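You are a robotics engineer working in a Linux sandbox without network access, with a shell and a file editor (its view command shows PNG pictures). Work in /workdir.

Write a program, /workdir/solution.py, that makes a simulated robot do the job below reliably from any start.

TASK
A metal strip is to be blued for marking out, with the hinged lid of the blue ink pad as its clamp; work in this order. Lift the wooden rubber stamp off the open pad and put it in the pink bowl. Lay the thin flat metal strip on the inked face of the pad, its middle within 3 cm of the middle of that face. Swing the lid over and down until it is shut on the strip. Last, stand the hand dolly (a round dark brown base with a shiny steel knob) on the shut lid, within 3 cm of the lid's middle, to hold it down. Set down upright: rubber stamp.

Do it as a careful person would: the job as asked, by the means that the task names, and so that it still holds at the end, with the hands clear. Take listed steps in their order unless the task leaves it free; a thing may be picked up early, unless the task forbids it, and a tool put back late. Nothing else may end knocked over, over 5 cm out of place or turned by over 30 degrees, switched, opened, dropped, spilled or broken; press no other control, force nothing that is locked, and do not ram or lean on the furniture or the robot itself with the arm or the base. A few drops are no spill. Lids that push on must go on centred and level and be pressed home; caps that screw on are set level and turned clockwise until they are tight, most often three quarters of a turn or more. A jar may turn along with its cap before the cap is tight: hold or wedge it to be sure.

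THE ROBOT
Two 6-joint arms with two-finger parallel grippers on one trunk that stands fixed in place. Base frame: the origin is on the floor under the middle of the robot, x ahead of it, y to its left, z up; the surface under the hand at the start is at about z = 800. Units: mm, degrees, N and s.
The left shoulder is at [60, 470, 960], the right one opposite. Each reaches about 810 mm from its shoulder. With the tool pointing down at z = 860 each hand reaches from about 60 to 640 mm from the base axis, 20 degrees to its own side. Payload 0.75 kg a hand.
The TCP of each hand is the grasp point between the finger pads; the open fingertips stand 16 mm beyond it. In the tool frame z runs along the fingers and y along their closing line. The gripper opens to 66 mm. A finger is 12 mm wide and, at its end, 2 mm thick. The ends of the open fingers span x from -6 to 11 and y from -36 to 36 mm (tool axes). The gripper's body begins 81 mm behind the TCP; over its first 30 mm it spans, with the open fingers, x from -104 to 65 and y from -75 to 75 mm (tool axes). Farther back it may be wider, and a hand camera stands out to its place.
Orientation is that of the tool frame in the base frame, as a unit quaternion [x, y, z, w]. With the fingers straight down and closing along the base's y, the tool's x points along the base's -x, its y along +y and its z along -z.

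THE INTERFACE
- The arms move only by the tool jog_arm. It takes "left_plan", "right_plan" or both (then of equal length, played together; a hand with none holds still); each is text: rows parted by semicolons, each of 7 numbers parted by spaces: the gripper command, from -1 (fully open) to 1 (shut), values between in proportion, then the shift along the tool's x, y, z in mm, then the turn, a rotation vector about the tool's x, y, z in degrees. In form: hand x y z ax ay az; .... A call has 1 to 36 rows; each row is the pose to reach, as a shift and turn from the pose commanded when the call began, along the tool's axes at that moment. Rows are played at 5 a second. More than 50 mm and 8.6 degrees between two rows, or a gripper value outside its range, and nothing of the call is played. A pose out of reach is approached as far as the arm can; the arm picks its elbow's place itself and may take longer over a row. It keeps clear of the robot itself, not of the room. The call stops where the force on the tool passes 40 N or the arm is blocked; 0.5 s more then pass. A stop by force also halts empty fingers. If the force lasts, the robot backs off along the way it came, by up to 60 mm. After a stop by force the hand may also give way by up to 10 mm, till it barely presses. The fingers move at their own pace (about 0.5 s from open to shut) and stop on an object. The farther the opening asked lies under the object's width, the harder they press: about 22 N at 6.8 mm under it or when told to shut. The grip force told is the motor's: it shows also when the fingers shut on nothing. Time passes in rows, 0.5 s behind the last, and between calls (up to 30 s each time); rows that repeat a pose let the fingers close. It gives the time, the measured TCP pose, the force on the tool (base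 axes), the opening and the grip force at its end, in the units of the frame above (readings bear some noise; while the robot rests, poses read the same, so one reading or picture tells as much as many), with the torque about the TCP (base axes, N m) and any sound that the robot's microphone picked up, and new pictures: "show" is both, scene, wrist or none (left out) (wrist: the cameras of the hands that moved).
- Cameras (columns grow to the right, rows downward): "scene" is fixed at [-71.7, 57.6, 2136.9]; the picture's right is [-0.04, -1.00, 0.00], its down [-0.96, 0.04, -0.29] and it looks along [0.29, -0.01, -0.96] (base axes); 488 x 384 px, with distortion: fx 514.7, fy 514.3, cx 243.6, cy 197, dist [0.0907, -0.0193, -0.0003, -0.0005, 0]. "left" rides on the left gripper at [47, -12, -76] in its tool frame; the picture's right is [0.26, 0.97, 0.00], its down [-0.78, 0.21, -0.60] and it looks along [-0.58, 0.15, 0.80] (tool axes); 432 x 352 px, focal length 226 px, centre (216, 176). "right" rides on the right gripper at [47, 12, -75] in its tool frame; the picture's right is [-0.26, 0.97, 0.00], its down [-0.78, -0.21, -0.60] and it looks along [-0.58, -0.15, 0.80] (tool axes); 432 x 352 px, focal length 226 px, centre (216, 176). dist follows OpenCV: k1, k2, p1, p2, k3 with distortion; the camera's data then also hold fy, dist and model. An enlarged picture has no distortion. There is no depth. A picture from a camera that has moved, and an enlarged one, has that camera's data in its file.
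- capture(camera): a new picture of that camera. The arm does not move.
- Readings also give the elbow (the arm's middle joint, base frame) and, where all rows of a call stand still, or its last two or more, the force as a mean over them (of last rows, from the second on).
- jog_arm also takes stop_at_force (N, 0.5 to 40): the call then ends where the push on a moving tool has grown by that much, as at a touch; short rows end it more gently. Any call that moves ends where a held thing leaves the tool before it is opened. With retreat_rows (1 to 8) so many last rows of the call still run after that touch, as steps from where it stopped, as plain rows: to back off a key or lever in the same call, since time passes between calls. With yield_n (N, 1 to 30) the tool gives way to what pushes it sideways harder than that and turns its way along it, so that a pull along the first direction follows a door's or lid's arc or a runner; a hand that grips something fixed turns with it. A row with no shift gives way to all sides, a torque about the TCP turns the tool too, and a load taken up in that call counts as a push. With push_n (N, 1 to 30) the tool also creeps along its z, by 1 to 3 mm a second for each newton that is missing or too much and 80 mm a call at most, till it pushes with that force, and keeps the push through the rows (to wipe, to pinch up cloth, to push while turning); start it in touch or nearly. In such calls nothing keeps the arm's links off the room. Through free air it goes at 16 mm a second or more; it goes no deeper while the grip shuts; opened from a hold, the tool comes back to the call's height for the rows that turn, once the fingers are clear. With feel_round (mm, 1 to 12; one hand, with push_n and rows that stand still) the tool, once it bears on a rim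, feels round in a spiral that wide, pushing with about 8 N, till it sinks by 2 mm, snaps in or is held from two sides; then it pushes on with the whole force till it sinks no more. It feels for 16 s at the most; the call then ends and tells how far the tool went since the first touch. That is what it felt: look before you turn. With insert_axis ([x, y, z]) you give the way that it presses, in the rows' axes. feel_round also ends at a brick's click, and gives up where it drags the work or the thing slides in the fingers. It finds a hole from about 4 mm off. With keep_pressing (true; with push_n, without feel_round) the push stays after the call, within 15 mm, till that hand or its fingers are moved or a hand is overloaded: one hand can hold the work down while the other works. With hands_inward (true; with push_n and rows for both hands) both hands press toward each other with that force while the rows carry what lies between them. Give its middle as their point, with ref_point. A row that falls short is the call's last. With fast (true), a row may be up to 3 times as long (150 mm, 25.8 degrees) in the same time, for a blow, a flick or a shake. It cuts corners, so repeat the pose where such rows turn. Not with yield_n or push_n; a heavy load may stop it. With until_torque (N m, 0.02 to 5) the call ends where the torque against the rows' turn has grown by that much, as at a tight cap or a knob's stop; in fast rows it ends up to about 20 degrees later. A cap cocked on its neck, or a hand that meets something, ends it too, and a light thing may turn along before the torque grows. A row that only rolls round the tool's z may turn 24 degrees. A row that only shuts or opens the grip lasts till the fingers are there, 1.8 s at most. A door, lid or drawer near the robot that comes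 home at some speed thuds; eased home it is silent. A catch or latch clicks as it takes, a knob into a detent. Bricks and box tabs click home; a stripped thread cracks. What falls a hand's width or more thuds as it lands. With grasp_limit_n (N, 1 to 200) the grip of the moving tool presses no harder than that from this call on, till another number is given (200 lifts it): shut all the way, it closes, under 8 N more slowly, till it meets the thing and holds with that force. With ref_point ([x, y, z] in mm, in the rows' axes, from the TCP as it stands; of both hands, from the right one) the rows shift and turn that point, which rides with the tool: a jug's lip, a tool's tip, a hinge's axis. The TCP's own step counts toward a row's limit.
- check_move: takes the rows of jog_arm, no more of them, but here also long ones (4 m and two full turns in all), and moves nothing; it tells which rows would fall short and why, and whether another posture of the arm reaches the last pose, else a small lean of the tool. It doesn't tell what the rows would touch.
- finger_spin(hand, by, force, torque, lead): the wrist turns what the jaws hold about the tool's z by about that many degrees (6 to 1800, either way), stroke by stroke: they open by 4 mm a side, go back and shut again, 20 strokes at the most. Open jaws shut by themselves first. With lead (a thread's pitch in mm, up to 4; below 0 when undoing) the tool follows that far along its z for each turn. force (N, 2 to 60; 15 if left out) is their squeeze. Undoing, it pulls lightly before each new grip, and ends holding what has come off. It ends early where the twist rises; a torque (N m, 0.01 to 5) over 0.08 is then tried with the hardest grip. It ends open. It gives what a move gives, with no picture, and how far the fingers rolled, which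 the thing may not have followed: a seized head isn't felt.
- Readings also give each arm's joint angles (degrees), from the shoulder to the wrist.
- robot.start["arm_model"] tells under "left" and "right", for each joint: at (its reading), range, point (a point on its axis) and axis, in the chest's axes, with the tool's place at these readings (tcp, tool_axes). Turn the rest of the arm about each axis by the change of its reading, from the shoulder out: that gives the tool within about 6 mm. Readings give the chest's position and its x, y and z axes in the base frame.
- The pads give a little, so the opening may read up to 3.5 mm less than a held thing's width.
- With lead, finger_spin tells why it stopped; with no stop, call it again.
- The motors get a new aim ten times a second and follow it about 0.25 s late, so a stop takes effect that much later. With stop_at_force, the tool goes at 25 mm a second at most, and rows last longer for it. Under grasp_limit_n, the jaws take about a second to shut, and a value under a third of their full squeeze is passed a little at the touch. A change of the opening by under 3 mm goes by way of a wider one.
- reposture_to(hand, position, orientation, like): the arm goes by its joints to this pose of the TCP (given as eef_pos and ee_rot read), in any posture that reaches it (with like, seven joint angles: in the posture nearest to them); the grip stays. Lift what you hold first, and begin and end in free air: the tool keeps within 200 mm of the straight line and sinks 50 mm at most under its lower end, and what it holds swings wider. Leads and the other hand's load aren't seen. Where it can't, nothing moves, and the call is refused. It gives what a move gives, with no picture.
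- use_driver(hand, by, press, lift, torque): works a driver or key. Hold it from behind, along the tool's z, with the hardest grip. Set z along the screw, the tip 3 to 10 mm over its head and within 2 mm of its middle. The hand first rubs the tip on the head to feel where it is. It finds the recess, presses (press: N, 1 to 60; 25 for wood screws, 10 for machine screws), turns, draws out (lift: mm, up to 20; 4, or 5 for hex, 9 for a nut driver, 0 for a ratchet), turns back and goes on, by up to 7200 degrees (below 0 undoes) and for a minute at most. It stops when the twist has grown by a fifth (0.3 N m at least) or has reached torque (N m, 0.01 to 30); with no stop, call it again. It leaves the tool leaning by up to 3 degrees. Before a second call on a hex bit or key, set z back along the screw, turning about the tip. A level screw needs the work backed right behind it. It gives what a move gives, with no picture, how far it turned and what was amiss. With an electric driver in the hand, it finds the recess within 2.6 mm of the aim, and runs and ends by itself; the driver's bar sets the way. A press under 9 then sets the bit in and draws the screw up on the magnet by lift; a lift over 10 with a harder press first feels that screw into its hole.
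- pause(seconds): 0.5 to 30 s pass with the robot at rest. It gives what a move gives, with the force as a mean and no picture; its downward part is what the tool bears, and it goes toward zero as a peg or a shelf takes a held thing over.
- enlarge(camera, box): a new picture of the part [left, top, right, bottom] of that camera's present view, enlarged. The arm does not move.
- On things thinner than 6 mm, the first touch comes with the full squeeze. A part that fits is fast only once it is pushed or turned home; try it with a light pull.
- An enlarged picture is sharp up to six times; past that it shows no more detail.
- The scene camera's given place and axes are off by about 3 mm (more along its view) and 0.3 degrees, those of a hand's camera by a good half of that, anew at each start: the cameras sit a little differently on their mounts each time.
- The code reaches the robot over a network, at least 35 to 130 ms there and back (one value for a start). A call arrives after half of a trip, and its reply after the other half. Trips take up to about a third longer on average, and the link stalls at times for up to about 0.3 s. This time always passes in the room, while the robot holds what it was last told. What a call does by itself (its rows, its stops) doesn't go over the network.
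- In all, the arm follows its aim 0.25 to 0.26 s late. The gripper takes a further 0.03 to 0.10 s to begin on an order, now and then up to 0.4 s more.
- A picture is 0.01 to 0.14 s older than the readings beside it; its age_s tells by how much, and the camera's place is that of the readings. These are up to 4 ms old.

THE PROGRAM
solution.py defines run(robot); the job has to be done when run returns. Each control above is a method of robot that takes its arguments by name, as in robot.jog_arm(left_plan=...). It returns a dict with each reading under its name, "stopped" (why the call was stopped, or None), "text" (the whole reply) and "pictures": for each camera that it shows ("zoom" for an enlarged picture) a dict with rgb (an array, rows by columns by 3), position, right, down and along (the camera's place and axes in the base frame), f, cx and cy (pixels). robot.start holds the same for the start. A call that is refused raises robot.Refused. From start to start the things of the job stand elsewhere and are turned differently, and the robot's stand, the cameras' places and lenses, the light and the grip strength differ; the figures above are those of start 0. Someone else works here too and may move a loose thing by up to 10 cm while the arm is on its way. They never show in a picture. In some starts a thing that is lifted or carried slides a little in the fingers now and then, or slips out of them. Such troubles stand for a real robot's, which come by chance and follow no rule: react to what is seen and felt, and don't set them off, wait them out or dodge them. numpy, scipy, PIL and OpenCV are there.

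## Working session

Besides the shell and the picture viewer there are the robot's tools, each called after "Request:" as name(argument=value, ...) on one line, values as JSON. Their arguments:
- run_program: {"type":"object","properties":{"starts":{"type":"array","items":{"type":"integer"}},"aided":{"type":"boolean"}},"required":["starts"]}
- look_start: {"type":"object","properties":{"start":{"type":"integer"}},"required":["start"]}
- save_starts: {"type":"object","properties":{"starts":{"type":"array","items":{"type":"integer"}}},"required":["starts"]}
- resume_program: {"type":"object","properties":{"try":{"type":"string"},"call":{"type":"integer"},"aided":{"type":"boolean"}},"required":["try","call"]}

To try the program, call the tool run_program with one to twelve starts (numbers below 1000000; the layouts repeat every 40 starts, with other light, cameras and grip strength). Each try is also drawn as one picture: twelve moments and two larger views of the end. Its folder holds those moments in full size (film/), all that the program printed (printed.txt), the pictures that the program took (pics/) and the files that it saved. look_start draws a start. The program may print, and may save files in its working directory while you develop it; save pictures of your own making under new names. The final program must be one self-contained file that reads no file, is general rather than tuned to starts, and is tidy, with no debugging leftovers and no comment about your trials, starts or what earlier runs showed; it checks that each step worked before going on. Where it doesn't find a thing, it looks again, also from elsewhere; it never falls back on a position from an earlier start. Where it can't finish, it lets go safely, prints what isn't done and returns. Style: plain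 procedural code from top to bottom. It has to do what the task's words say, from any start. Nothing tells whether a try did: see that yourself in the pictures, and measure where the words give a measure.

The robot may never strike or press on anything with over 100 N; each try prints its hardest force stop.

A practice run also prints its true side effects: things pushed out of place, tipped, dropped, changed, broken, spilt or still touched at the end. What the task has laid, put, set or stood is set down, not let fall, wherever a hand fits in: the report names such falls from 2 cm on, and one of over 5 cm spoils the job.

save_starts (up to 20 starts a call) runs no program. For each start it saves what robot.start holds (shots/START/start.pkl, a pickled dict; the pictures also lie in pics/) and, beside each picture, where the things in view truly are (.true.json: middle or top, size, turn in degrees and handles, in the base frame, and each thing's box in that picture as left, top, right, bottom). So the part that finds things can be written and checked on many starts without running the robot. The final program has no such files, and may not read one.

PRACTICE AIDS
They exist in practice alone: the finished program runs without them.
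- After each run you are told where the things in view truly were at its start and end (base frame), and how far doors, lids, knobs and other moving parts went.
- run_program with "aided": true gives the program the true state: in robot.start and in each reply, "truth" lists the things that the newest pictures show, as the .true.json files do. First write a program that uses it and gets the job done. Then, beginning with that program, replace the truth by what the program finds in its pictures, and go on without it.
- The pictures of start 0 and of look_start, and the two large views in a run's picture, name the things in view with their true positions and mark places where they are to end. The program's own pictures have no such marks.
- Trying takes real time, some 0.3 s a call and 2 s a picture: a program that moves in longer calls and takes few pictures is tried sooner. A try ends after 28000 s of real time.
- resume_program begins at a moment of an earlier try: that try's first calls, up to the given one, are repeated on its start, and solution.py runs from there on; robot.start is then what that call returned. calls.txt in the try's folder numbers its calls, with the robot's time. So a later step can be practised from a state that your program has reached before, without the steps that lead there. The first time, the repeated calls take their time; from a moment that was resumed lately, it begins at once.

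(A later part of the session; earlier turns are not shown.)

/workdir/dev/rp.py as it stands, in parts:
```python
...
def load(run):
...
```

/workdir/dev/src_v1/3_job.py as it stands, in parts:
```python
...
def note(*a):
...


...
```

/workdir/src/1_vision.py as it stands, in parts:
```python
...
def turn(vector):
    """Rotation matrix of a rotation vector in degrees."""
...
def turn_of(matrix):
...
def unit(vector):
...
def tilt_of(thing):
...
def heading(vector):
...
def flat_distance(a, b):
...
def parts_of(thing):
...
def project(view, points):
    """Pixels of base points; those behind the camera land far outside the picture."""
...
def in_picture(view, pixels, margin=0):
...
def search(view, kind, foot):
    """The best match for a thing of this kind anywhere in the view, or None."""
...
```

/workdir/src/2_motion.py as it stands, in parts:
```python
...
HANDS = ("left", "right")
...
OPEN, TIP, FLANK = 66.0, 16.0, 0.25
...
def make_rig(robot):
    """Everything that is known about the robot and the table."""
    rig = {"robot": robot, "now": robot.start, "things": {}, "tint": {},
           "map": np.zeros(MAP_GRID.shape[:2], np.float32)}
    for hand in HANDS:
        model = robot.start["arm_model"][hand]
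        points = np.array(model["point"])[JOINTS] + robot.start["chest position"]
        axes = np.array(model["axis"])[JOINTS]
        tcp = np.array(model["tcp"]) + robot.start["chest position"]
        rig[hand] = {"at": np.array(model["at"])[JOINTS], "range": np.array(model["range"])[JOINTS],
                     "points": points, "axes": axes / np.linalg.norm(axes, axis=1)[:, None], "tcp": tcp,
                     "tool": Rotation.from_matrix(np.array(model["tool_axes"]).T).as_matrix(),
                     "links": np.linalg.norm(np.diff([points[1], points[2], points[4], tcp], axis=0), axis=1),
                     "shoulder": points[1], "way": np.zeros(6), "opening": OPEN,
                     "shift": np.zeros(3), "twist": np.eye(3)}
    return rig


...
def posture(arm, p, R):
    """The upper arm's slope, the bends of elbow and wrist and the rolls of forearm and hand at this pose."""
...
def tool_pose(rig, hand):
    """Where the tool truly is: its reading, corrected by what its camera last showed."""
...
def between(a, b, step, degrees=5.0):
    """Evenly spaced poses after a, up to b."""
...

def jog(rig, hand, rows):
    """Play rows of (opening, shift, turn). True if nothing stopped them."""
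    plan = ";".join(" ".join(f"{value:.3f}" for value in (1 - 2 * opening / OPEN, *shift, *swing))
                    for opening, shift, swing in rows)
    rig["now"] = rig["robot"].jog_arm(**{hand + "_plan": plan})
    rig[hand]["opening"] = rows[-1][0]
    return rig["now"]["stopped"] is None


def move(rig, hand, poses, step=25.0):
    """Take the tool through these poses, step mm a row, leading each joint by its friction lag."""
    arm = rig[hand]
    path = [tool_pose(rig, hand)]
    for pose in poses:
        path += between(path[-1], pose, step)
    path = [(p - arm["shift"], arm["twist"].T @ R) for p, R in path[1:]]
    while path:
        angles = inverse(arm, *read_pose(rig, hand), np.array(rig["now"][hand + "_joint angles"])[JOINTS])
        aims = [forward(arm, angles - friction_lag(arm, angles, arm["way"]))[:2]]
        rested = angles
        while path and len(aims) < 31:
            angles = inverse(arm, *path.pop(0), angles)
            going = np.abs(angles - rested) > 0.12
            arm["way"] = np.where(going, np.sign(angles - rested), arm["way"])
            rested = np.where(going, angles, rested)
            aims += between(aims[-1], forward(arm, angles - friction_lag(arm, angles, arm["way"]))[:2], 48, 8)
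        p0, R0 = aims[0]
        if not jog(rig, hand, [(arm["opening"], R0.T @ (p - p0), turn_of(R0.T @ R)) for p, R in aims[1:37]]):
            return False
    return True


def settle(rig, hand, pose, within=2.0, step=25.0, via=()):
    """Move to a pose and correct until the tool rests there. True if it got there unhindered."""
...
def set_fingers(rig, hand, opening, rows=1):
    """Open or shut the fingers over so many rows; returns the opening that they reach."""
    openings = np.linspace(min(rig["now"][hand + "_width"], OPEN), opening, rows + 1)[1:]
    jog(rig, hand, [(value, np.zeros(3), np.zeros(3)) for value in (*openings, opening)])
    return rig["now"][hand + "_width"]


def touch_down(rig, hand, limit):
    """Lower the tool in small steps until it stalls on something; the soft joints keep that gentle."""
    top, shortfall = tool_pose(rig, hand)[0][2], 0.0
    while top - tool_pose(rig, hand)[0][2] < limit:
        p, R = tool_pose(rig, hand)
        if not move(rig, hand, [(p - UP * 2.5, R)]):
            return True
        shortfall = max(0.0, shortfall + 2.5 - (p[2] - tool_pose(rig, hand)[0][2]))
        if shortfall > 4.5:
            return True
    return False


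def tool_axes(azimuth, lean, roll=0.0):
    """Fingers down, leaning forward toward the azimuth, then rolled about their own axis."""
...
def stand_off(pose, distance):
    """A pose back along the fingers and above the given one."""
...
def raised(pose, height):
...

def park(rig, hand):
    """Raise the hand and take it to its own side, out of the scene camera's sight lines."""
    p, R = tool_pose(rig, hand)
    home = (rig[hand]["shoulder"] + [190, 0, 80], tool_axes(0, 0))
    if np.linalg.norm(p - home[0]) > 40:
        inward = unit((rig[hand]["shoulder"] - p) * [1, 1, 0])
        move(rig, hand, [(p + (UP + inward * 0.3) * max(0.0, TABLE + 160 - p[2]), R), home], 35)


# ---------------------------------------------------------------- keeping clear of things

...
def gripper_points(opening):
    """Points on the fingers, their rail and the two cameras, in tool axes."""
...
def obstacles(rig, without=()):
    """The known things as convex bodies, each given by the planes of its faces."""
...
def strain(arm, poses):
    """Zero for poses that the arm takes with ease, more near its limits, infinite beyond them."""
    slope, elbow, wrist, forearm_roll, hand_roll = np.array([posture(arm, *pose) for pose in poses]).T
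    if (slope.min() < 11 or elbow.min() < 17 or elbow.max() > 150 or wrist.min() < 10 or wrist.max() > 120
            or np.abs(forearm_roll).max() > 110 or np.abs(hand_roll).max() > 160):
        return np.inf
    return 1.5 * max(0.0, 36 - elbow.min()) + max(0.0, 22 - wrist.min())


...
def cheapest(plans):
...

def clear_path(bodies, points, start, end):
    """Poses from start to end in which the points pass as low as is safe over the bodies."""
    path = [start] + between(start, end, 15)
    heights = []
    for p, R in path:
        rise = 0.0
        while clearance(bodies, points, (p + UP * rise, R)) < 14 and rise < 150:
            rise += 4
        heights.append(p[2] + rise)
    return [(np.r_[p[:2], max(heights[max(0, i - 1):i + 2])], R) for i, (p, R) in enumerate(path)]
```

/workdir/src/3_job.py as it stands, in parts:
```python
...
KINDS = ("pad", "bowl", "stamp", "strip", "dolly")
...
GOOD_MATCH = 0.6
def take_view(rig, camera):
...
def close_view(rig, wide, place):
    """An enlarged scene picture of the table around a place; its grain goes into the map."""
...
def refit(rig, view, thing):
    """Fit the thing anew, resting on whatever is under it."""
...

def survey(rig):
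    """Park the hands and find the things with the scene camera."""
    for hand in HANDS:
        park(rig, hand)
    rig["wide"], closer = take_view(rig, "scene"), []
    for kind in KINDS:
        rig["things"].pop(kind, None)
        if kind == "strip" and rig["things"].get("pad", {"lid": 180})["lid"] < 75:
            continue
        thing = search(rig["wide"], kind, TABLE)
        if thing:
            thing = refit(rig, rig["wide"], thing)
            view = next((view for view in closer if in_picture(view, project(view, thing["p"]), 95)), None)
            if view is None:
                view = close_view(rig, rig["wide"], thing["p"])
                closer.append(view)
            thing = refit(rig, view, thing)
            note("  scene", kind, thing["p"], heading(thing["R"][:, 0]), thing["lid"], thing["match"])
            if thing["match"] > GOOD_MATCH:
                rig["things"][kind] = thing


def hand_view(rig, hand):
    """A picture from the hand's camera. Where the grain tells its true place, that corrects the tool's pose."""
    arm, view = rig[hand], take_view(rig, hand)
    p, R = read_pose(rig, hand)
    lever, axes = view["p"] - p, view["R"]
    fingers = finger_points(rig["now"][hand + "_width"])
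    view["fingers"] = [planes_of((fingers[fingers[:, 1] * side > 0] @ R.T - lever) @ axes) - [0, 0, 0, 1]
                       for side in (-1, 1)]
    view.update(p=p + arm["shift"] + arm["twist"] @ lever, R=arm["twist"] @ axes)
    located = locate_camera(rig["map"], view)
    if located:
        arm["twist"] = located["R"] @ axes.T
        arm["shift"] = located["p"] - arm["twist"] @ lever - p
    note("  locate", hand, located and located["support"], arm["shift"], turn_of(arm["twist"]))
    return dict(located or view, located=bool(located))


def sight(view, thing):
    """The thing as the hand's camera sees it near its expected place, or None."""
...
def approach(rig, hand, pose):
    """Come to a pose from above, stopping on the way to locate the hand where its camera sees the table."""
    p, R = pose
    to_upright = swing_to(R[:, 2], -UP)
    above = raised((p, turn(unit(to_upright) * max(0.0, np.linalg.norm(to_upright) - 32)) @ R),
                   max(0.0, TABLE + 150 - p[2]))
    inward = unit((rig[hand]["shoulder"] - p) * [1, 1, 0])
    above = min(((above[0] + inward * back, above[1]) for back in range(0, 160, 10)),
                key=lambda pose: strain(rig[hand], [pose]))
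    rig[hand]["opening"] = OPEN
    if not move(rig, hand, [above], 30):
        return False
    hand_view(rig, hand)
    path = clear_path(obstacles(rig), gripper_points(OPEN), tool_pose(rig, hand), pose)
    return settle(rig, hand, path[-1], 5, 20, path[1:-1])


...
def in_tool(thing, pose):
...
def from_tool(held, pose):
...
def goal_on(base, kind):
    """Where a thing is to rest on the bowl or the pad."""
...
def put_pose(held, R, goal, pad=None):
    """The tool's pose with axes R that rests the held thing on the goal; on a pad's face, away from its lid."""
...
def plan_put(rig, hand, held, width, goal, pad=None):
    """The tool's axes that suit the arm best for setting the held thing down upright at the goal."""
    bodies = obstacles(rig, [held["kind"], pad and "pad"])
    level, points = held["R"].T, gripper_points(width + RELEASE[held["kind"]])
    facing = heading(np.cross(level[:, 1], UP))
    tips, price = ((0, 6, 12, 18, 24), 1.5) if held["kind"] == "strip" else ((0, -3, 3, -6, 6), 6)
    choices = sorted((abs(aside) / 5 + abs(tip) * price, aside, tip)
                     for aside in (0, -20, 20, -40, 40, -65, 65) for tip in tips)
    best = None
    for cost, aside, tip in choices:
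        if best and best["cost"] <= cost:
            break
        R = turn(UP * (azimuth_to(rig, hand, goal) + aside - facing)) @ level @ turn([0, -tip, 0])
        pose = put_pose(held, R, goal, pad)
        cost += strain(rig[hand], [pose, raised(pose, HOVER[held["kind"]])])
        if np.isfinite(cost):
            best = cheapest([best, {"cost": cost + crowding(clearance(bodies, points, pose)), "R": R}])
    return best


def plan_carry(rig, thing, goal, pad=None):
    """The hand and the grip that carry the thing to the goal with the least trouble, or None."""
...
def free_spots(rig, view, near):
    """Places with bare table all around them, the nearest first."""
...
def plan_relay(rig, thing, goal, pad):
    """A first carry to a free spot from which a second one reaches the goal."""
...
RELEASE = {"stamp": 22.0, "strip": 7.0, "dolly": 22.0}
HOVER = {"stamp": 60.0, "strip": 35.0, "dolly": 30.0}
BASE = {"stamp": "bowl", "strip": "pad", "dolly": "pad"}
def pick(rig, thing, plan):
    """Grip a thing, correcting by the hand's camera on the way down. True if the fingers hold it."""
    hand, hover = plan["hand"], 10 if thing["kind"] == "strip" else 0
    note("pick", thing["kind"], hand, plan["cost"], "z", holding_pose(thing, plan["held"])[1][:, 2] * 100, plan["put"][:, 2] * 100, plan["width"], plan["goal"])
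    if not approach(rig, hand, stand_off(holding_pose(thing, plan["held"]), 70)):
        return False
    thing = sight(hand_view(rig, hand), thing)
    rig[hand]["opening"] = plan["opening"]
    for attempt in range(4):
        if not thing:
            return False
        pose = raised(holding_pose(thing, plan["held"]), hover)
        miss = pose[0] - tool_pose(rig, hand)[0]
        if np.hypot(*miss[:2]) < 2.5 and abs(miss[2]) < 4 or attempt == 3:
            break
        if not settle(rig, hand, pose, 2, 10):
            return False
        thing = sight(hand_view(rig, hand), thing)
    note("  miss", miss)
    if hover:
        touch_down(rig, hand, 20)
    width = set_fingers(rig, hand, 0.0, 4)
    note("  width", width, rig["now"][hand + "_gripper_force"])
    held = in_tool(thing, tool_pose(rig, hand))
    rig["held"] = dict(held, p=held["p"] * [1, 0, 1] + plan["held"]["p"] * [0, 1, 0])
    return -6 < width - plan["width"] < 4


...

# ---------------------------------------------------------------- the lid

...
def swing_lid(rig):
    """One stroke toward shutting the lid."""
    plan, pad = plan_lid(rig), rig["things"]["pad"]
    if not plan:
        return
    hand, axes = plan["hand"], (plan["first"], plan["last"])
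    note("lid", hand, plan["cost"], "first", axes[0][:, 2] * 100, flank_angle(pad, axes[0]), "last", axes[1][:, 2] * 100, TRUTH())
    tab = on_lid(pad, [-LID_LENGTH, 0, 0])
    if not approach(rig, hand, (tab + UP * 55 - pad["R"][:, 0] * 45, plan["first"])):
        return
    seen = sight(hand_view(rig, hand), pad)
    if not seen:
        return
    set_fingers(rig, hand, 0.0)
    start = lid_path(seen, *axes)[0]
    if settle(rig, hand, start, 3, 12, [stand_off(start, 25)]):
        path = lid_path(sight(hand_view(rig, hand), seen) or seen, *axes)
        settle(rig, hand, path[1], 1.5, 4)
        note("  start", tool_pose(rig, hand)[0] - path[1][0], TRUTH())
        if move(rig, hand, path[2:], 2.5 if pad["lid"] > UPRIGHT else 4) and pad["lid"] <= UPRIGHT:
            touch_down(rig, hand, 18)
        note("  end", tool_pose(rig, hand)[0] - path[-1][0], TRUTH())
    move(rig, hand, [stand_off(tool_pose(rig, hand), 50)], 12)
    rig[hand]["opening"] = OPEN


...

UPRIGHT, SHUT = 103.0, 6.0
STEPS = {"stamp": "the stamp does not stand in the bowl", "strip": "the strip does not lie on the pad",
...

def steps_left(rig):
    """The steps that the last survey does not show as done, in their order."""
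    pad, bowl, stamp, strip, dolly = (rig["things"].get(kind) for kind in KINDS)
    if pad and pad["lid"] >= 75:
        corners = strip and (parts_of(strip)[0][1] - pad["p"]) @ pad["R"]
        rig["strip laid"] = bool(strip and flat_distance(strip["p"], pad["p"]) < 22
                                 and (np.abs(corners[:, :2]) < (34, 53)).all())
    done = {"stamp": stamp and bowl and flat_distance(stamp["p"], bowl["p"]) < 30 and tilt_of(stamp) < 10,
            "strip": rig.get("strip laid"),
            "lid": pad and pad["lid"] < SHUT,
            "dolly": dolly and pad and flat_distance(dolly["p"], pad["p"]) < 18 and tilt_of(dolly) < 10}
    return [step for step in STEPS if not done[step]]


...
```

```bash
cd /workdir && cat runs/017_start0/debug.txt | cut -c1-200; echo ======; cat runs/017_start6/debug.txt | cut -c1-200
```

```text
  scene pad [402.2 101.1 800. ] 0.3 120.33 0.87
  scene bowl [ 533.  -196.7  800. ] 0.0 0.0 0.77
  scene stamp [393.9 101.8 813. ] -5.3 0.0 0.82
  scene strip [312.9 240.5 800. ] 0.1 0.0 1.0
  scene dolly [288.4  38.8 800. ] 0.0 0.0 0.89
STEP stamp 1 clock 6.2
pick stamp right 32.0 z [ 26.7  45.8 -84.8] [ 45.9  26.5 -84.8] 28.0 [ 533.  -196.7  804. ]
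  locate right 221 [ 4.1 -8.3 -4.1] [-0.9  1.3 -2.1]
  locate right 213 [ 4.3 -8.1 -4.4] [-0.9  1.4 -2.1]
  sight stamp [-1.6 -1.8  0.3] [-0.  -0.  -0.5] 0.84
  locate right 57 [ 3.5 -8.  -4.4] [-1.   1.2 -2. ]
  sight stamp [-2.6 -1.4  0.6] [-0. -0.  6.] 0.66
  miss [-1.6 -0.   0.8]
  width 28.3 21.2
  locate right 95 [ 3.5 -7.8 -4.8] [-0.8  1.1 -2. ]
  hold [ 2.8 -1.2  7.3] [-1.2 -0.   0.4] 0.69 28.3
  locate right 165 [ 4.  -7.2 -3.1] [ 0.1  1.6 -1.8]
  hold [ 2.  -1.4  9. ] [0.3 0.6 0.6] 0.74 28.3
  sight bowl [ 0.7 -2.4  1.4] [0. 0. 0.] 0.81
  touch True [ 2.1 -0.4 -4.9] tilt 0.5
  scene pad [402.3 100.  800. ] 0.4 120.75 0.87
  scene bowl [ 534.1 -195.8  800. ] 0.0 0.0 0.77
  scene stamp [ 540.1 -203.1  804. ] 150.6 0.0 0.79
  scene strip [312.9 240.6 800. ] 0.3 0.0 1.0
  scene dolly [288.3  38.8 800. ] 0.0 0.0 0.9
STEP strip 1 clock 42.1
pick strip left 0.0 z [  -0.    0. -100.] [  -0.   -0. -100.] 16.0 [402.3 100.  813. ]
  locate left 241 [  2.5 -10.3   2.7] [-1.2 -0.8 -1.9]
  locate left 161 [  2.8 -10.6   2.5] [-1.2 -0.7 -1.8]
  sight strip [-0.4 -0.4 -0. ] [-0.  -0.  -0.2] 1.0
  locate left 67 [  3.  -10.4   2.1] [-1.2 -0.8 -1.6]
  sight strip [-0.2  0.6 -0.9] [-0.  -0.  -0.1] 1.0
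  miss [-0.6 -1.2  0.4]
!! stopped 44 stopped in row 3 (left hand): the force on the tool passed its limit at 40 N (the readings are from after the stop); the commanded pose is now the measured one
  width 18.9 0.1
  locate left 74 [  2.8 -10.7   2.5] [-1.1 -0.9 -1.6]
  hold [ 3.1  2.6 19.2] [ 0.2 -0.1  0.3] 0.95 15.0
  locate left 87 [-1.4 -8.4  2.7] [-1.5 -0.2 -1.8]
  hold [ 4.4  1.3 17.2] [-1.   1.2 -0.1] 0.91 15.0
  sight pad [ 0.5  0.6 -1.3] [-0.   0.  -0.2] 0.96
  touch True [-0.6 -0.6  2.4] tilt 0.7
  scene pad [404.2 100.8 800. ] 0.1 121.31 0.87
  scene bowl [ 534.1 -195.8  800. ] 0.0 0.0 0.78
  scene stamp [ 540.2 -203.2  804. ] 150.7 0.0 0.79
  scene strip [397.3  98.9 813. ] 44.2 0.0 1.0
  scene dolly [288.3  38.8 800. ] 0.0 0.0 0.89
STEP lid 1 clock 88.5
lid left 7.6 first [  2.5 -20.6 -97.8] 74.2 last [   0.   -0. -100.] ([402.0, 107.0, 806.0], -90.0, 0, 121.5)
  locate left 292 [-0.2 -9.3  4.1] [-1.3 -1.1 -1.7]
  locate left 260 [ 0.  -9.5  4.1] [-1.3 -1.1 -1.7]
  sight pad [ 0.3  0.1 -0.6] [-0.   0.   0.6] 0.84
  locate left 145 [ 0.8 -8.8  3.7] [-1.3 -1.2 -1.6]
  sight pad [-0.5 -0.1  0.1] [-0.   0.  -0.5] 0.84
  start [ 0.4 -0.7 -0.8] ([402.0, 107.0, 806.0], -90.0, 0, 121.5)
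  end [ 0.   1.1 -1.6] ([402.0, 107.0, 806.0], -90.0, 0, 88.2)
  scene pad [404.1 100.8 800. ] -0.0 87.33 0.89
  scene bowl [ 534.1 -195.8  800. ] 0.0 0.0 0.78
  scene stamp [ 540.1 -203.1  804. ] 150.6 0.0 0.79
  scene strip [397.  99. 813.] 44.4 0.0 1.0
  scene dolly [288.3  38.8 800. ] 0.0 0.0 0.89
STEP lid 2 clock 114.8
lid left 0.0 first [   0.   -0. -100.] 76.0 last [   0.   -0. -100.] ([402.0, 107.0, 806.0], -90.0, 0, 87.9)
  locate left 376 [ -0.7 -10.2   2.9] [-1.5 -0.4 -1.9]
  locate left 367 [ -0.7 -10.3   2.9] [-1.5 -0.4 -2. ]
  sight pad [ 0.1 -0.3 -0.2] [ 0.  -0.  -0.3] 0.89
  locate left 201 [ 0.2 -9.7  2.7] [-1.4 -0.5 -1.9]
  sight pad [ 0.5  0.3 -1.3] [-0.  -0.   0.5] 0.97
  start [0.8 1.  0.4] ([402.0, 107.0, 806.0], -90.0, 0, 87.9)
  end [-0.3 -1.8 -1.1] ([403.0, 106.0, 806.0], -90.0, 0, 1.0)
  scene pad [404.3 100.2 800. ] 0.1 4.67 0.99
  scene bowl [ 534.1 -195.7  800. ] 0.0 0.0 0.78
  scene stamp [ 540.2 -203.1  804. ] 150.7 0.0 0.79
  scene dolly [288.3  38.8 800. ] 0.0 0.0 0.9
STEP dolly 1 clock 147.1
pick dolly left 0.0 z [   0.   -0. -100.] [  -0.    0. -100.] 36.0 [404.3 100.2 819. ]
  locate left 434 [-2.3 -8.4  2.9] [-1.6  0.1 -1.9]
  locate left 381 [-2.3 -9.   2.8] [-1.5  0.1 -1.9]
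  sight dolly [ 25.8 -18.3   0.4] [-0.  0. -0.] 0.82
  scene pad [404.4 100.3 800. ] 0.1 4.15 0.99
  scene bowl [ 534.1 -195.8  800. ] 0.0 0.0 0.78
  scene stamp [ 540.2 -203.1  804. ] 150.6 0.0 0.79
  scene dolly [353.8  -7.1 800. ] 0.0 0.0 0.89
STEP dolly 2 clock 161.3
pick dolly left 4.0 z [  3.7  -5.9 -99.8] [  4.8  -5.1 -99.8] 36.0 [404.4 100.3 819. ]
  locate left 420 [-1.5 -7.9  3.1] [-1.4 -0.1 -2. ]
  locate left 371 [-1.3 -8.3  3. ] [-1.4 -0.1 -2. ]
  sight dolly [-0.2 -0.2  0.3] [-0.  0. -0.] 0.81
  locate left 168 [-1.3 -8.8  2.8] [-1.4 -0.1 -1.9]
  sight dolly [ 0.3 -0.4  0.5] [0. 0. 0.] 0.75
  miss [ 0.4 -1.5  1.1]
  width 33.3 22.0
  locate left 112 [-0.9 -9.   2.9] [-1.4 -0.1 -1.9]
  hold [ 1.   1.3 -0.6] [ 0.5 -1.5  0.4] 0.77 33.3
  locate left 214 [-1.3 -8.3  2.4] [-1.4 -0.4 -1.9]
  hold [ 0.8  1.8 -0.4] [-0.2  0.8  1.6] 0.76 33.3
  sight pad [ 1.1 -0.3 -1.4] [-0.  -0.   0.6] 0.84
  touch True [1.4 0.3 1.5] tilt 0.9
  scene pad [404.2 100.  800. ] 0.3 5.99 0.97
  scene bowl [ 534.1 -195.7  800. ] 0.0 0.0 0.78
  scene stamp [ 540.2 -203.1  804. ] 150.6 0.0 0.79
  scene dolly [408.   99.8 819. ] -0.0 0.0 0.9
======
  scene pad [632.3 151.2 800. ] -0.3 119.89 0.88
  scene bowl [594. -75. 800.] -0.0 0.0 0.86
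  scene stamp [621.8 151.4 813. ] 0.5 0.0 0.98
  scene strip [620.8 287.1 800. ] 0.1 0.0 0.99
  scene dolly [475.6 139.5 800. ] 0.0 0.0 0.95
STEP stamp 1 clock 5.8
pick stamp left 74.0 z [ 40.8 -23.2 -88.3] [ 27.5 -38.  -88.3] 28.0 [400.   0. 800.]
  locate left 177 [-0.6  3.9  0.6] [-3.1  1.7  2.8]
  locate left 170 [-1.4  3.8  1. ] [-3.2  1.8  2.9]
  sight stamp [-2.   1.   0.4] [-0.   0.  -0.4] 0.84
  locate left 69 [-1.   4.7  0.2] [-3.2  1.7  3. ]
  sight stamp [-0.5  0.1 -0.6] [-0.   0.   0.2] 0.65
  locate left 68 [-0.6  5.  -0.7] [-3.1  1.7  3. ]
  sight stamp [-0.2  0.1  0.1] [-0.  0.  0.] 0.65
  miss [-1.  -0.9  2.2]
  width 27.9 30.9
  locate left 89 [-0.7  4.3  0. ] [-3.2  1.6  2.9]
  hold [3.6 0.  4.4] [ 0.4 -0.4  0.6] 0.58 29.7
  locate left 155 [-1.7  3.6 -0. ] [-2.   2.6  3.3]
  hold [ 3.4 -0.   4.7] [ 0.6 -0.2  0.4] 0.56 27.9
  touch True [ 2.3 -0.6  1.8] tilt 0.7
  scene pad [631.9 151.4 800. ] -0.5 120.08 0.87
  scene bowl [594.  -74.9 800. ] -0.0 0.0 0.85
  scene stamp [406.2  -1.  800. ] 154.5 0.0 1.0
  scene strip [620.8 287.1 800. ] -0.1 0.0 0.99
  scene dolly [475.6 139.5 800. ] 0.0 0.0 0.95
STEP stamp 2 clock 43.3
pick stamp right 32.0 z [ 31.5  42.6 -84.8] [ 42.6  31.5 -84.8] 28.0 [594.  -74.9 804. ]
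  locate right 246 [-1.8  1.6 -4.6] [-2.  -1.1  1. ]
  locate right 249 [-1.7  2.3 -4.7] [-2.1 -1.2  1.2]
  sight stamp [0.4 0.1 0.3] [ 0. -0. -2.] 0.84
  locate right 99 [-2.6  2.1 -5. ] [-1.8 -1.   1.5]
  sight stamp [-1.1 -1.6 -0.5] [-0.  -0.  -3.2] 0.79
  locate right 102 [-1.8  2.  -3.6] [-1.7 -1.1  1.4]
  sight stamp [-0.9 -0.4  0.2] [-0.  -0.  -1.2] 0.76
  miss [-1.4 -0.  -1.8]
  width 27.9 30.2
  locate right 145 [-2.   2.3 -4.4] [-1.8 -1.1  1.3]
  hold [-1.1  0.8  3.1] [-0.2 -3.8 -3.4] 0.67 27.9
  locate right 35 [-0.2  4.  -5.3] [-2.  -0.6  0.9]
  hold [2.  3.1 9.2] [ 2.  -3.4 -5.4] 0.82 27.9
  sight bowl [-1.3  0.3 -0.6] [ 0. -0. -0.] 0.81
  touch True [ 1.4 -0.3 -4.9] tilt 2.9
  scene pad [631.8 151.4 800. ] -0.5 120.11 0.87
  scene bowl [594.7 -74.7 800. ] -0.0 0.0 0.86
  scene stamp [585.7 -77.8 804. ] 144.0 0.0 1.0
  scene strip [620.8 287.  800. ] -0.1 0.0 1.0
  scene dolly [475.7 139.5 800. ] 0.0 0.0 0.95
STEP strip 1 clock 80.8
pick strip left 25.7 z [ -0.  -40.7 -91.4] [ 35.5 -19.8 -91.4] 16.0 [631.8 151.4 813. ]
  locate left 313 [-2.4  3.6  3.3] [-2.4  1.1  2.9]
  locate left 197 [-2.   3.8  3.6] [-2.4  1.2  2.9]
  sight strip [-0.1 -1.8 -0.9] [ 0.   0.  -0.1] 0.99
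  locate left 48 [-1.3  3.6  3. ] [-2.1  1.2  3.3]
  sight strip [ 0.3 -1.4 -0.8] [0.  0.  0.3] 1.0
  miss [-1.6 -0.6 -0.8]
  width 15.0 27.9
  locate left 86 [-1.2  3.6  3.1] [-2.4  1.2  3.2]
  hold [ 5.   1.7 19.4] [-0.   0.6 -0.7] 0.92 15.0
  locate left 62 [-1.4  4.2  0.3] [-3.1  1.7  2.9]
  hold [ 6.2  1.  18.9] [-1.1  1.2  0.5] 0.92 14.7
  sight pad [-0.6  0.6 -0.7] [ 0.  -0.   0.2] 0.96
  touch True [ 0.3 -0.1 -0.1] tilt 0.5
  scene pad [629.4 152.4 800. ] -0.3 120.47 0.87
  scene bowl [594.7 -74.7 800. ] -0.0 0.0 0.85
  scene stamp [585.8 -77.8 804. ] 144.0 0.0 1.0
  scene strip [625.5 155.1 813. ] 62.0 0.0 1.0
  scene dolly [475.7 139.5 800. ] -0.0 0.0 0.95
STEP lid 1 clock 117.3
lid left 186.7 first [ 62.4 -54.6 -55.9] 25.2 last [ 48.4 -42.3 -76.6] ([631.0, 151.0, 806.0], -90.0, 0, 121.2)
  locate left 201 [-1.2  4.7  2.1] [-3.3  1.8  2.7]
  locate left 35 [2.4 6.8 4.5] [-3.1  2.   3.1]
  sight pad [ 1.  -0.5 -1.6] [0. 0. 0.] 0.82
  locate left None [2.4 6.8 4.5] [-3.1  2.   3.1]
  sight pad [ 1.2 -0.9  0.1] [0.4 0.2 0.3] 0.84
  start [ 0.1 -0.3 -0.4] ([631.0, 151.0, 806.0], -90.0, 0, 121.2)
  end [0.6 0.5 1.7] ([616.0, 152.0, 806.0], -86.0, 0, 104.9)
  scene pad [614.7 153.8 800. ] 4.0 103.71 0.84
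  scene bowl [594.7 -74.7 800. ] -0.0 0.0 0.85
  scene stamp [585.8 -77.8 804. ] 144.0 0.0 1.0
  scene strip [610.5 156.2 813. ] 66.5 0.0 1.0
  scene dolly [475.6 139.5 800. ] 0.0 0.0 0.95
STEP lid 2 clock 143.7
lid left 127.0 first [ 55.5 -49.4 -66.9] 35.8 last [ 24.2 -53.6 -80.9] ([616.0, 152.0, 806.0], -86.0, 0, 104.4)
  locate left 206 [-0.8  4.5  2. ] [-3.2  1.9  2.7]
  locate left 79 [2.  6.4 2.8] [-3.3  2.   3. ]
  sight pad [ 0.2 -0.2 -2.1] [0.  0.  0.4] 0.85
  locate left 87 [1.5 7.  3.8] [-3.6  2.   2.4]
  sight pad [0.7 0.1 0.6] [-0. -0.  0.] 0.83
  start [-0.3  0.4 -0.8] ([616.0, 152.0, 806.0], -86.0, 0, 104.3)
  end [-0.2 -0.3  1.4] ([616.0, 152.0, 806.0], -86.0, 0, 70.1)
  scene pad [613.6 153.6 800. ] 4.4 70.75 1.0
  scene bowl [594.7 -74.7 800. ] -0.0 0.0 0.85
  scene stamp [585.8 -77.7 804. ] 144.0 0.0 1.0
  scene dolly [475.6 139.5 800. ] 0.0 0.0 0.95
STEP lid 3 clock 170.2
lid left 35.8 first [ 46.  -26.3 -84.8] 48.0 last [ 35.  -31.3 -88.3] ([616.0, 152.0, 806.0], -86.0, 0, 69.9)
  locate left 249 [-0.7  5.2  0.3] [-3.3  1.9  2.7]
  locate left 226 [0.  4.6 1.2] [-3.2  1.8  2.9]
  sight pad [ 1.   0.7 -2. ] [ 0.  -0.  -0.5] 0.9
  locate left 161 [ 0.1  4.4 -0.1] [-3.4  1.8  2.7]
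  sight pad [ 0.8  0.3 -2.5] [ 0.  -0.   0.6] 0.89
  start [-0.8 -0.3  0.9] ([616.0, 152.0, 806.0], -86.0, 0, 69.9)
  end [ 3.3 -3.3 -0.5] ([618.0, 151.0, 806.0], -85.0, 0, 1.5)
  scene pad [613.5 156.5 800. ] 4.0 0.0 1.0
  scene bowl [594.7 -74.7 800. ] -0.0 0.0 0.85
  scene stamp [585.8 -77.7 804. ] 143.9 0.0 1.0
  scene dolly [475.5 139.5 800. ] 0.0 0.0 0.95
STEP dolly 1 clock 196.9
pick dolly left 24.0 z [ 31.8 -25.3 -91.4] [ 35.4 -20.  -91.4] 36.0 [613.5 156.5 819. ]
  locate left 321 [-3.   3.6  0.2] [-2.5  2.1  3.5]
  locate left 272 [-2.   3.5  0.3] [-2.6  2.   3.5]
  sight dolly [ 0.6 -0.4  0.4] [ 0.  0. -0.] 0.68
  locate left 68 [-1.1  4.6  0.6] [-2.4  1.8  3.9]
  sight dolly [-0.6  0.1 -0.9] [0. 0. 0.] 0.69
  miss [-1.7 -1.6 -0.3]
  width 34.1 30.2
  locate left 106 [-1.4  4.1  0.1] [-2.5  1.9  3.8]
  hold [1.1 0.9 3.2] [1.5 2.6 1.9] 0.72 34.1
  locate left 141 [-1.1  4.2  0.1] [-3.   1.7  3. ]
  hold [0.8 1.7 3.7] [ 1.6 -0.6  0.9] 0.69 34.1
  sight pad [-1.9 -2.3 -0.5] [ 0.   0.  -0.2] 0.8
  touch True [ 1.  -0.6  0.2] tilt 0.9
  scene pad [613.7 156.5 800. ] 3.9 0.0 0.99
  scene bowl [594.7 -74.7 800. ] -0.0 0.0 0.85
  scene stamp [585.8 -77.8 804. ] -36.0 0.0 1.0
  scene dolly [609.8 154.3 819. ] 0.0 0.0 0.93
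```

```bash
cd /workdir && cat > dev/fl.py <<'E'
"""force log: python3 dev/fl.py run from to hand"""
exec(open('dev/rp.py').read())
log=load(sys.argv[1]); h=sys.argv[4]
for i in range(int(sys.argv[2]),int(sys.argv[3])):
    n,k,o=log[i]
    if n=='jog_arm':
        rows=(k.get('left_plan') or k.get('right_plan')).split(';')
        print(i,len(rows),'last',' '.join(f'{float(v):.1f}' for v in rows[-1].split()),'| pos',np.array(o[h+'_eef_pos']),'F',np.array(o[h+'_wrist_force']),'w',o[h+'_width'],o[h+'_gripper_force'],'STOP' if o['stopped'] else '')
    else: print(i,n,k)
E
python3 dev/fl.py 017_start0 32 66 left
```

```text
32 enlarge {'camera': 'scene', 'box': [155, 142, 334, 283]}
33 19 last -1.0 -72.9 -231.1 87.3 0.5 -1.0 -90.1 | pos [318.4 242.2 952.3] F [-8.5  8.6 -2. ] w 66.0 0.1 
34 capture {'camera': 'left'}
35 5 last -1.0 -14.5 13.9 59.7 -2.4 -0.9 -2.7 | pos [307.1 252.8 897.7] F [-0.2 -1.3  6.6] w 66.0 0.0 
36 capture {'camera': 'left'}
37 8 last -0.1 -0.5 -4.8 73.9 0.5 -0.5 1.2 | pos [310.  255.  822.6] F [ 0.6 -2.6  7.4] w 36.0 0.1 
38 capture {'camera': 'left'}
39 1 last -0.1 0.1 -0.0 2.5 -0.0 0.0 0.0 | pos [310.5 255.6 819.6] F [0.3 1.2 6.3] w 36.0 0.0 
40 1 last -0.1 0.1 -0.0 2.5 -0.0 0.0 0.0 | pos [310.8 255.2 817.6] F [0.7 1.4 6.8] w 36.0 0.1 
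41 1 last -0.1 0.1 -0.0 2.5 -0.0 0.0 0.0 | pos [311.1 255.2 815.7] F [ 2.7  0.5 13.9] w 36.0 0.0 
42 1 last -0.1 0.1 -0.0 2.5 -0.0 0.0 0.0 | pos [311.4 255.2 815.7] F [ 0.3  2.9 19.6] w 36.4 0.8 
43 1 last -0.1 0.1 -0.0 2.5 -0.0 0.0 0.0 | pos [311.8 254.9 815.8] F [ 1.6  1.4 26. ] w 36.9 1.8 
44 5 last 1.0 0.0 0.0 0.0 0.0 0.0 0.0 | pos [308.8 254.7 816. ] F [-3.9  1.  -1.1] w 18.9 0.1 STOP
45 3 last 1.0 4.8 -5.8 -36.1 1.6 1.4 -0.0 | pos [312.8 252.  842.7] F [  0.   -1.4 -10.5] w 15.0 21.6 
46 capture {'camera': 'left'}
47 29 last 1.0 145.5 -74.8 -8.3 -3.4 1.3 137.1 | pos [393.7 106.9 863.9] F [-12.5  14.   -1. ] w 15.0 22.1 
48 capture {'camera': 'left'}
49 4 last 1.0 -4.0 4.0 34.5 1.3 -1.2 -0.2 | pos [399.8 105.3 834.1] F [ 1.2 -1.9  6. ] w 15.0 22.1 
50 1 last 1.0 -0.0 0.0 2.5 -0.0 -0.0 -0.0 | pos [399.9 105.2 831.3] F [ 1.7 -2.4  5.7] w 15.0 22.1 
51 1 last 1.0 -0.0 0.0 2.5 -0.0 -0.0 -0.0 | pos [399.9 105.  829.1] F [ 1.5 -1.5  7.9] w 15.0 21.6 
52 1 last 1.0 -0.0 0.0 2.5 -0.0 -0.0 -0.0 | pos [400.2 104.7 828.9] F [ 1.  -1.3 10.7] w 15.0 22.8 
53 1 last 1.0 0.0 0.0 2.5 -0.0 -0.0 -0.0 | pos [400.5 104.6 828.6] F [-1.9  2.4 13. ] w 15.0 21.9 
54 5 last 0.3 0.0 0.0 0.0 0.0 0.0 0.0 | pos [400.4 104.1 829.1] F [-3.9  2.6 -0.7] w 21.8 0.0 
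55 5 last 0.3 -4.9 -0.6 -86.7 0.1 -2.8 0.1 | pos [399.4 104.7 884.1] F [ 0.3  0.1 -8.9] w 21.8 0.0 
56 15 last -1.0 374.1 150.3 -147.6 -3.1 2.2 -47.5 | pos [ 250.2  477.8 1035.2] F [11.4 -0.8  3.1] w 65.6 0.1 
57 capture {'camera': 'scene'}
58 enlarge {'camera': 'scene', 'box': [133, 104, 308, 242]}
59 enlarge {'camera': 'scene', 'box': [241, 60, 408, 191]}
60 enlarge {'camera': 'scene', 'box': [155, 142, 334, 283]}
61 15 last -1.0 -179.8 -378.2 82.4 11.4 -1.2 -0.4 | pos [439.2 113.7 944.9] F [-13.9  13.2  -3.4] w 65.6 0.0 
62 capture {'camera': 'left'}
63 2 last -1.0 6.9 1.0 15.5 0.8 1.5 0.7 | pos [434.  110.2 934.1] F [ 2.6 -0.4  6.8] w 65.6 0.1 
64 capture {'camera': 'left'}
65 2 last 1.0 0.0 0.0 0.0 0.0 0.0 0.0 | pos [433.6 109.8 932.9] F [-2.3  3.1  5. ] w 0.0 17.5 
```

View /workdir/runs/017_start6/film.png

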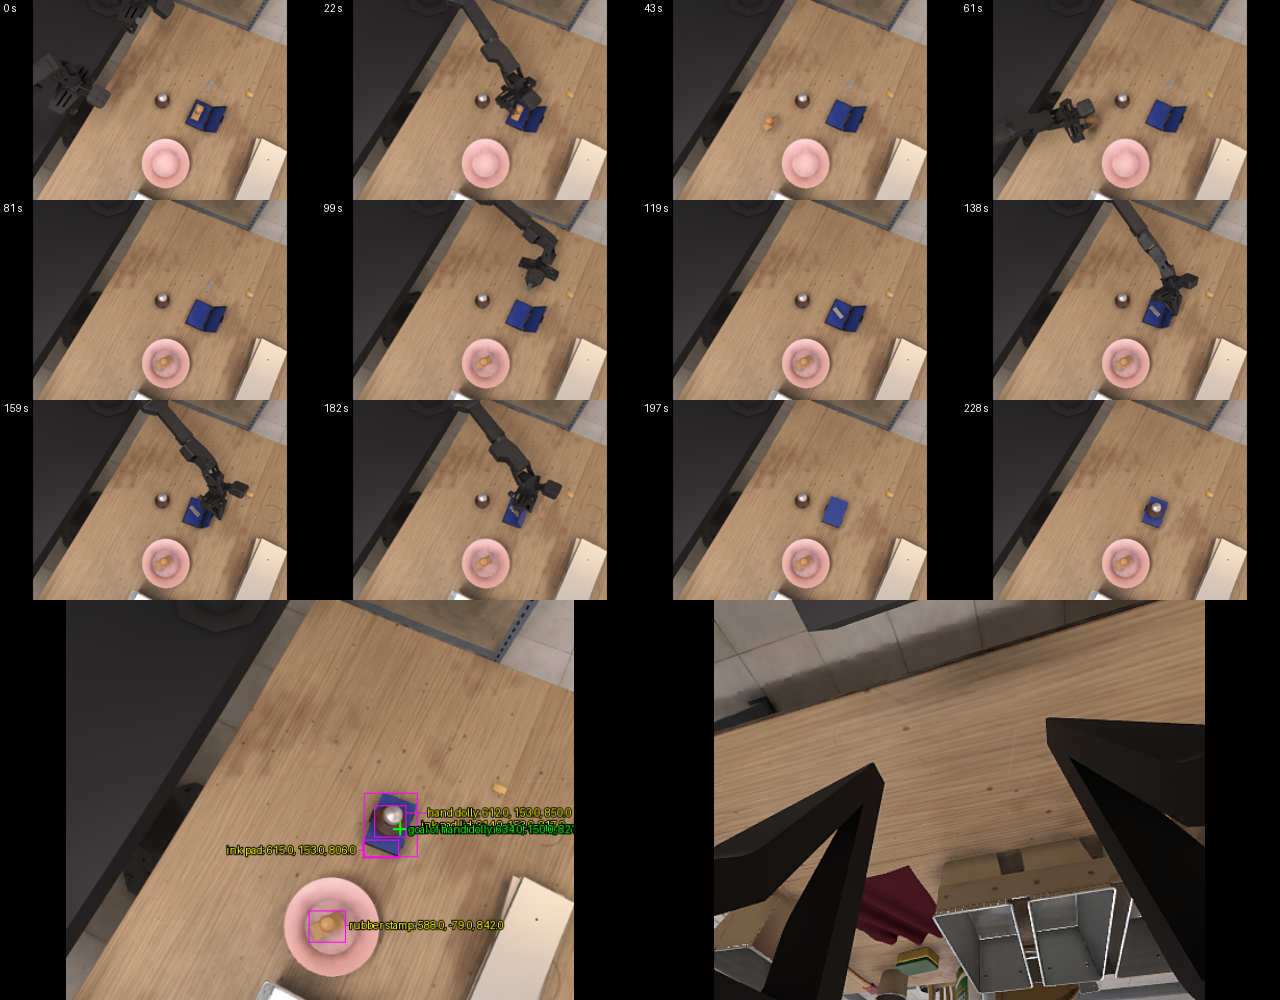

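```bash
cd /workdir && mkdir -p dev/src_v2 && cp src/*.py dev/src_v2/ && python3 - <<'E'
p='src/2_motion.py'; s=open(p).read()
def rep(a,b,cnt=1):
    global s
    assert s.count(a)>=1,a
    s=s.replace(a,b)
rep('''"shoulder": points[1], "way": np.zeros(6), "opening": OPEN,''','''"shoulder": points[1], "way": np.zeros(6), "opening": OPEN, "held": None,''')
rep('''"things": {}, "tint": {},''','''"things": {}, "tint": {}, "done": {},''')
rep('''def jog(rig, hand, rows):''','''def route(arm, a, b, step):
    """Poses after a, up to b, turning the way round that keeps the hand's roll within its range."""
    swing = turn_of(b[1] @ a[1].T)
    if np.linalg.norm(swing) < 120:
        return between(a, b, step)
    roll = (posture(arm, *a)[4] + posture(arm, *b)[4]) / 2
    middle = min((((a[0] + b[0]) / 2, turn(UP * yaw) @ turn(swing / 2) @ a[1]) for yaw in (0, 180)),
                 key=lambda pose: abs(posture(arm, *pose)[4] - roll))
    return between(a, middle, step) + between(middle, b, step)


def jog(rig, hand, rows):''')
rep("path += between(path[-1], pose, step)","path += route(arm, path[-1], pose, step)")
rep('''    jog(rig, hand, [(value, np.zeros(3), np.zeros(3)) for value in (*openings, opening)])
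''','''    if not jog(rig, hand, [(value, np.zeros(3), np.zeros(3)) for value in (*openings, opening)]):
        jog(rig, hand, [(opening, np.zeros(3), np.zeros(3))] * 2)
''')
rep('''    """Lower the tool in small steps until it stalls on something; the soft joints keep that gentle."""''',
    '''    """Lower the tool in small steps until it stalls on something, then ease the pressure. True if it stalled."""''')
rep('''        if shortfall > 4.5:
            return True
''','''        if shortfall > 4.5:
            jog(rig, hand, [(rig[hand]["opening"], R.T @ UP * (shortfall - 1.5), np.zeros(3))])
            return True
''')
old=s[s.index("def park("):s.index("# ---------------------------------------------------------------- keeping clear")]
rep(old,'''def facing(R):
    """The azimuth toward which a tool with these axes leans, or would lean."""
    return heading(np.cross(R[:, 1], UP))


def park(rig, hand):
    """Raise the hand and take it to its own side, out of the scene camera's sight lines; a load stays upright."""
    arm, (p, R) = rig[hand], tool_pose(rig, hand)
    axes = turn(-UP * facing(R)) @ R if arm["held"] else tool_axes(0, 0)
    home = arm["shoulder"] + [190, 0, 80] + (UP + axes[:, 2]) * arm["links"][2]
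    if np.linalg.norm(p - home) > 40:
        inward = unit((arm["shoulder"] - p) * [1, 1, 0])
        rise = max(0.0, TABLE + (190 if arm["held"] else 160) - p[2])
        move(rig, hand, [(p + (UP + inward * 0.3) * rise, R), (home, axes)], 35)


''')
rep("return 1.5 * max(0.0, 36 - elbow.min()) + max(0.0, 22 - wrist.min())",
    "return (1.5 * max(0.0, 36 - elbow.min()) + max(0.0, 22 - wrist.min())\n            + max(0.0, np.abs(hand_roll).max() - 70) / 10)")
rep('''def clear_path(bodies, points, start, end):
    """Poses from start to end in which the points pass as low as is safe over the bodies."""
    path = [start] + between(start, end, 15)
''','''def clear_path(rig, hand, bodies, points, end):
    """Poses from the tool's own to the end in which the points pass as low as is safe over the bodies."""
    path = [tool_pose(rig, hand)] + route(rig[hand], tool_pose(rig, hand), end, 15)
''')
open(p,'w').write(s)

p='src/3_job.py'; s=open(p).read()
old=s[s.index("def survey(rig):"):s.index("def hand_view(")]
rep(old,'''def survey(rig):
    """Park the hands and find the things with the scene camera."""
    for hand in HANDS:
        park(rig, hand)
    rig["wide"], closer = take_view(rig, "scene"), []
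    held = [rig[hand]["held"]["kind"] for hand in HANDS if rig[hand]["held"]]
    for kind in KINDS:
        rig["things"].pop(kind, None)
        if kind in held or kind == "strip" and rig["things"].get("pad", {"lid": 180})["lid"] < 75:
            continue
        thing = search(rig["wide"], kind, TABLE)
        if thing:
            thing = refit(rig, rig["wide"], thing)
            view = next((view for view in closer if in_picture(view, project(view, thing["p"]), 95)), None)
            if view is None:
                view = close_view(rig, rig["wide"], thing["p"])
                closer.append(view)
            thing = refit(rig, view, thing)
            note("  scene", kind, thing["p"], heading(thing["R"][:, 0]), thing["lid"], thing["match"])
            if thing["match"] > GOOD_MATCH:
                rig["things"][kind] = thing


''')
rep("clear_path(obstacles(rig), gripper_points(OPEN), tool_pose(rig, hand), pose)","clear_path(rig, hand, obstacles(rig), gripper_points(OPEN), pose)")
rep('''    facing = heading(np.cross(level[:, 1], UP))
''','')
rep("+ aside - facing))","+ aside - facing(level)))")
old=s[s.index('''    held = in_tool(thing, tool_pose(rig, hand))
    rig["held"] = dict'''):s.index("# ---------------------------------------------------------------- the lid")]
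rep(old,'''    if not -6 < width - plan["width"] < 4:
        return False
    held = in_tool(thing, tool_pose(rig, hand))
    rig[hand]["held"] = dict(held, p=held["p"] * [1, 0, 1] + plan["held"]["p"] * [0, 1, 0], width=width)
    return True


def check_hold(rig, hand, view):
    """Measure how the thing now sits in the fingers. True if it is still there."""
    arm, pose = rig[hand], tool_pose(rig, hand)
    seen = fit(view, from_tool(arm["held"], pose), [4, 4, 4, 6, 6, 6, 0], (12, 8, 5, 3, 2))
    note("  hold", in_tool(seen, pose)["p"] + in_tool(seen, pose)["R"] @ GRIP_POINT[seen["kind"]], turn_of(in_tool(seen, pose)["R"] @ arm["held"]["R"].T), seen["match"], rig["now"][hand + "_width"])
    if rig["now"][hand + "_width"] < arm["held"]["width"] / 4:
        arm["held"] = None
    elif seen["match"] > GOOD_MATCH:
        arm["held"] = in_tool(seen, pose)
    return arm["held"] is not None


def carry_to(rig, hand, goal, pad):
    """Carry the held thing to above the goal. Returns the hand's view if it gets there with it."""
    held = rig[hand]["held"]
    put = plan_put(rig, hand, held, held["width"], goal, pad)
    if not put:
        return None
    load = np.vstack([points for _, points in parts_of(held)])
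    points = np.vstack([gripper_points(held["width"]), load, (load + np.roll(load, 1, 0)) / 2])
    above = raised(put_pose(held, put["R"], goal, pad), HOVER[held["kind"]])
    arrived = move(rig, hand, clear_path(rig, hand, obstacles(rig, [held["kind"]]), points, above), 20)
    view = hand_view(rig, hand)
    return view if check_hold(rig, hand, view) and arrived else None


def set_down(rig, hand, goal, pad):
    """Lower the held thing onto the goal. True if it comes to rest there."""
    held = rig[hand]["held"]
    put = plan_put(rig, hand, held, held["width"], goal, pad)
    pose = put_pose(held, put["R"] if put else tool_pose(rig, hand)[1], goal, pad)
    settle(rig, hand, raised(pose, 8), 3, 10, [(np.r_[pose[0][:2], tool_pose(rig, hand)[0][2]], pose[1])])
    touched = touch_down(rig, hand, tool_pose(rig, hand)[0][2] - pose[0][2] + 14)
    miss = tool_pose(rig, hand)[0] - pose[0]
    note("  touch", touched, miss, "tilt", tilt_of(from_tool(held, tool_pose(rig, hand))))
    return touched and np.hypot(*miss[:2]) < 12 and miss[2] < 12


def let_go(rig, hand, extra):
    """Open the fingers a little and draw the hand back."""
    set_fingers(rig, hand, min(OPEN, rig["now"][hand + "_width"] + extra), 4)
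    move(rig, hand, [stand_off(tool_pose(rig, hand), 60)], 12)
    rig[hand].update(opening=OPEN, held=None)


def deliver(rig, hand):
    """Set the held thing down on its base, looking for that anew if it has been moved. True if it rests there."""
    kind = rig[hand]["held"]["kind"]
    for _ in range(3):
        base = rig["things"].get(BASE[kind])
        view = base and carry_to(rig, hand, goal_on(base, kind), base)
        base = view and sight(view, base)
        if base:
            rig["things"][BASE[kind]] = base
            if set_down(rig, hand, goal_on(base, kind), base):
                return True
        if not rig[hand]["held"]:
            break
        survey(rig)
    return False


def put_aside(rig, hand, spots):
    """Set the held thing down on the first of these spots that the hand can reach."""
    for spot in spots:
        if not rig[hand]["held"] or carry_to(rig, hand, spot, None) and set_down(rig, hand, spot, None):
            return


def bring(rig, kind):
    """One try at bringing a thing to its base, or to where the other hand can take it over."""
    thing, base = rig["things"][kind], rig["things"][BASE[kind]]
    plan = plan_carry(rig, thing, goal_on(base, kind), base)
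    if not plan or plan["cost"] > 80:
        plan = cheapest([plan, plan_relay(rig, thing, goal_on(base, kind), base)])
    if not plan:
        return
    hand = plan["hand"]
    if pick(rig, thing, plan):
        move(rig, hand, [raised(tool_pose(rig, hand), 22)], 8)
        if check_hold(rig, hand, hand_view(rig, hand)) and (plan.get("relay") or not deliver(rig, hand)):
            put_aside(rig, hand, [plan["goal"]] * plan.get("relay", 0) + free_spots(rig, rig["wide"], thing["p"]))
    let_go(rig, hand, RELEASE[kind])


''')
rep('''def steps_left(rig):''','''def steps_left(rig):''')
old=s[s.index("UPRIGHT, SHUT = "):]
rep(old,'''UPRIGHT, AJAR = 103.0, 15.0
STEPS = {"stamp": "the stamp does not stand in the bowl", "strip": "the strip does not lie on the pad",
         "lid": "the lid is not shut", "dolly": "the dolly does not stand on the lid"}


def steps_left(rig):
    """The steps that are not done, in their order. Where a thing is out of sight, its last verdict stands."""
    pad, bowl, stamp, strip, dolly = (rig["things"].get(kind) for kind in KINDS)
    done = rig["done"]
    if stamp and bowl:
        done["stamp"] = flat_distance(stamp["p"], bowl["p"]) < 30 and tilt_of(stamp) < 10
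    if strip and pad:
        corners = (parts_of(strip)[0][1] - pad["p"]) @ pad["R"]
        done["strip"] = flat_distance(strip["p"], pad["p"]) < 22 and (np.abs(corners[:, :2]) < (34, 53)).all()
    if pad:
        done["lid"] = done.get("lid") and pad["lid"] < AJAR
    if dolly and pad:
        done["dolly"] = flat_distance(dolly["p"], pad["p"]) < 18 and tilt_of(dolly) < 10
    return [step for step in STEPS if not done.get(step)]


def run(robot):
    rig = make_rig(robot)
    tries = dict.fromkeys(STEPS, 0)
    survey(rig)
    while (left := steps_left(rig)) and tries[left[0]] < 6:
        step = left[0]
        tries[step] += 1
        note("STEP", step, tries[step], "clock", rig["now"]["clock"])
        if step == "lid" and "pad" in rig["things"]:
            swing_lid(rig)
        elif step != "lid" and step in rig["things"] and BASE[step] in rig["things"]:
            bring(rig, step)
        survey(rig)
    for step in left:
        print("Not done:", STEPS[step])
''')
rep('''            touch_down(rig, hand, 18)
''','''            rig["done"]["lid"] = touch_down(rig, hand, 18)
''')
open(p,'w').write(s)
E
python3 dev/tp.py 0 2 26 34
```

```text
 0 stamp r c 32 32/32 | strip l c  0  0/ 0 | lid l c  5 8 f15/0 l c  0 0 f14/0 | dolly l c  0  0/ 0 1.4s
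 2 stamp r c 39 36/36 | strip l c 50 40/46 | lid r c184 52 f64/44 r c 53 48 f56/48 | dolly r c 38 28/28 1.1s
26 stamp r c 40 40/40 | strip l c 74 44/44 long | lid r c180 52 f61/44 r c 53 48 f56/48 | dolly r c 37 28/28 1.2s
34 stamp r c 36 36/36 | strip l c 69 48/48 | lid r c 93 44 f38/32 r c 30 36 f32/28 | dolly r c 16 16/16 1.2s
```

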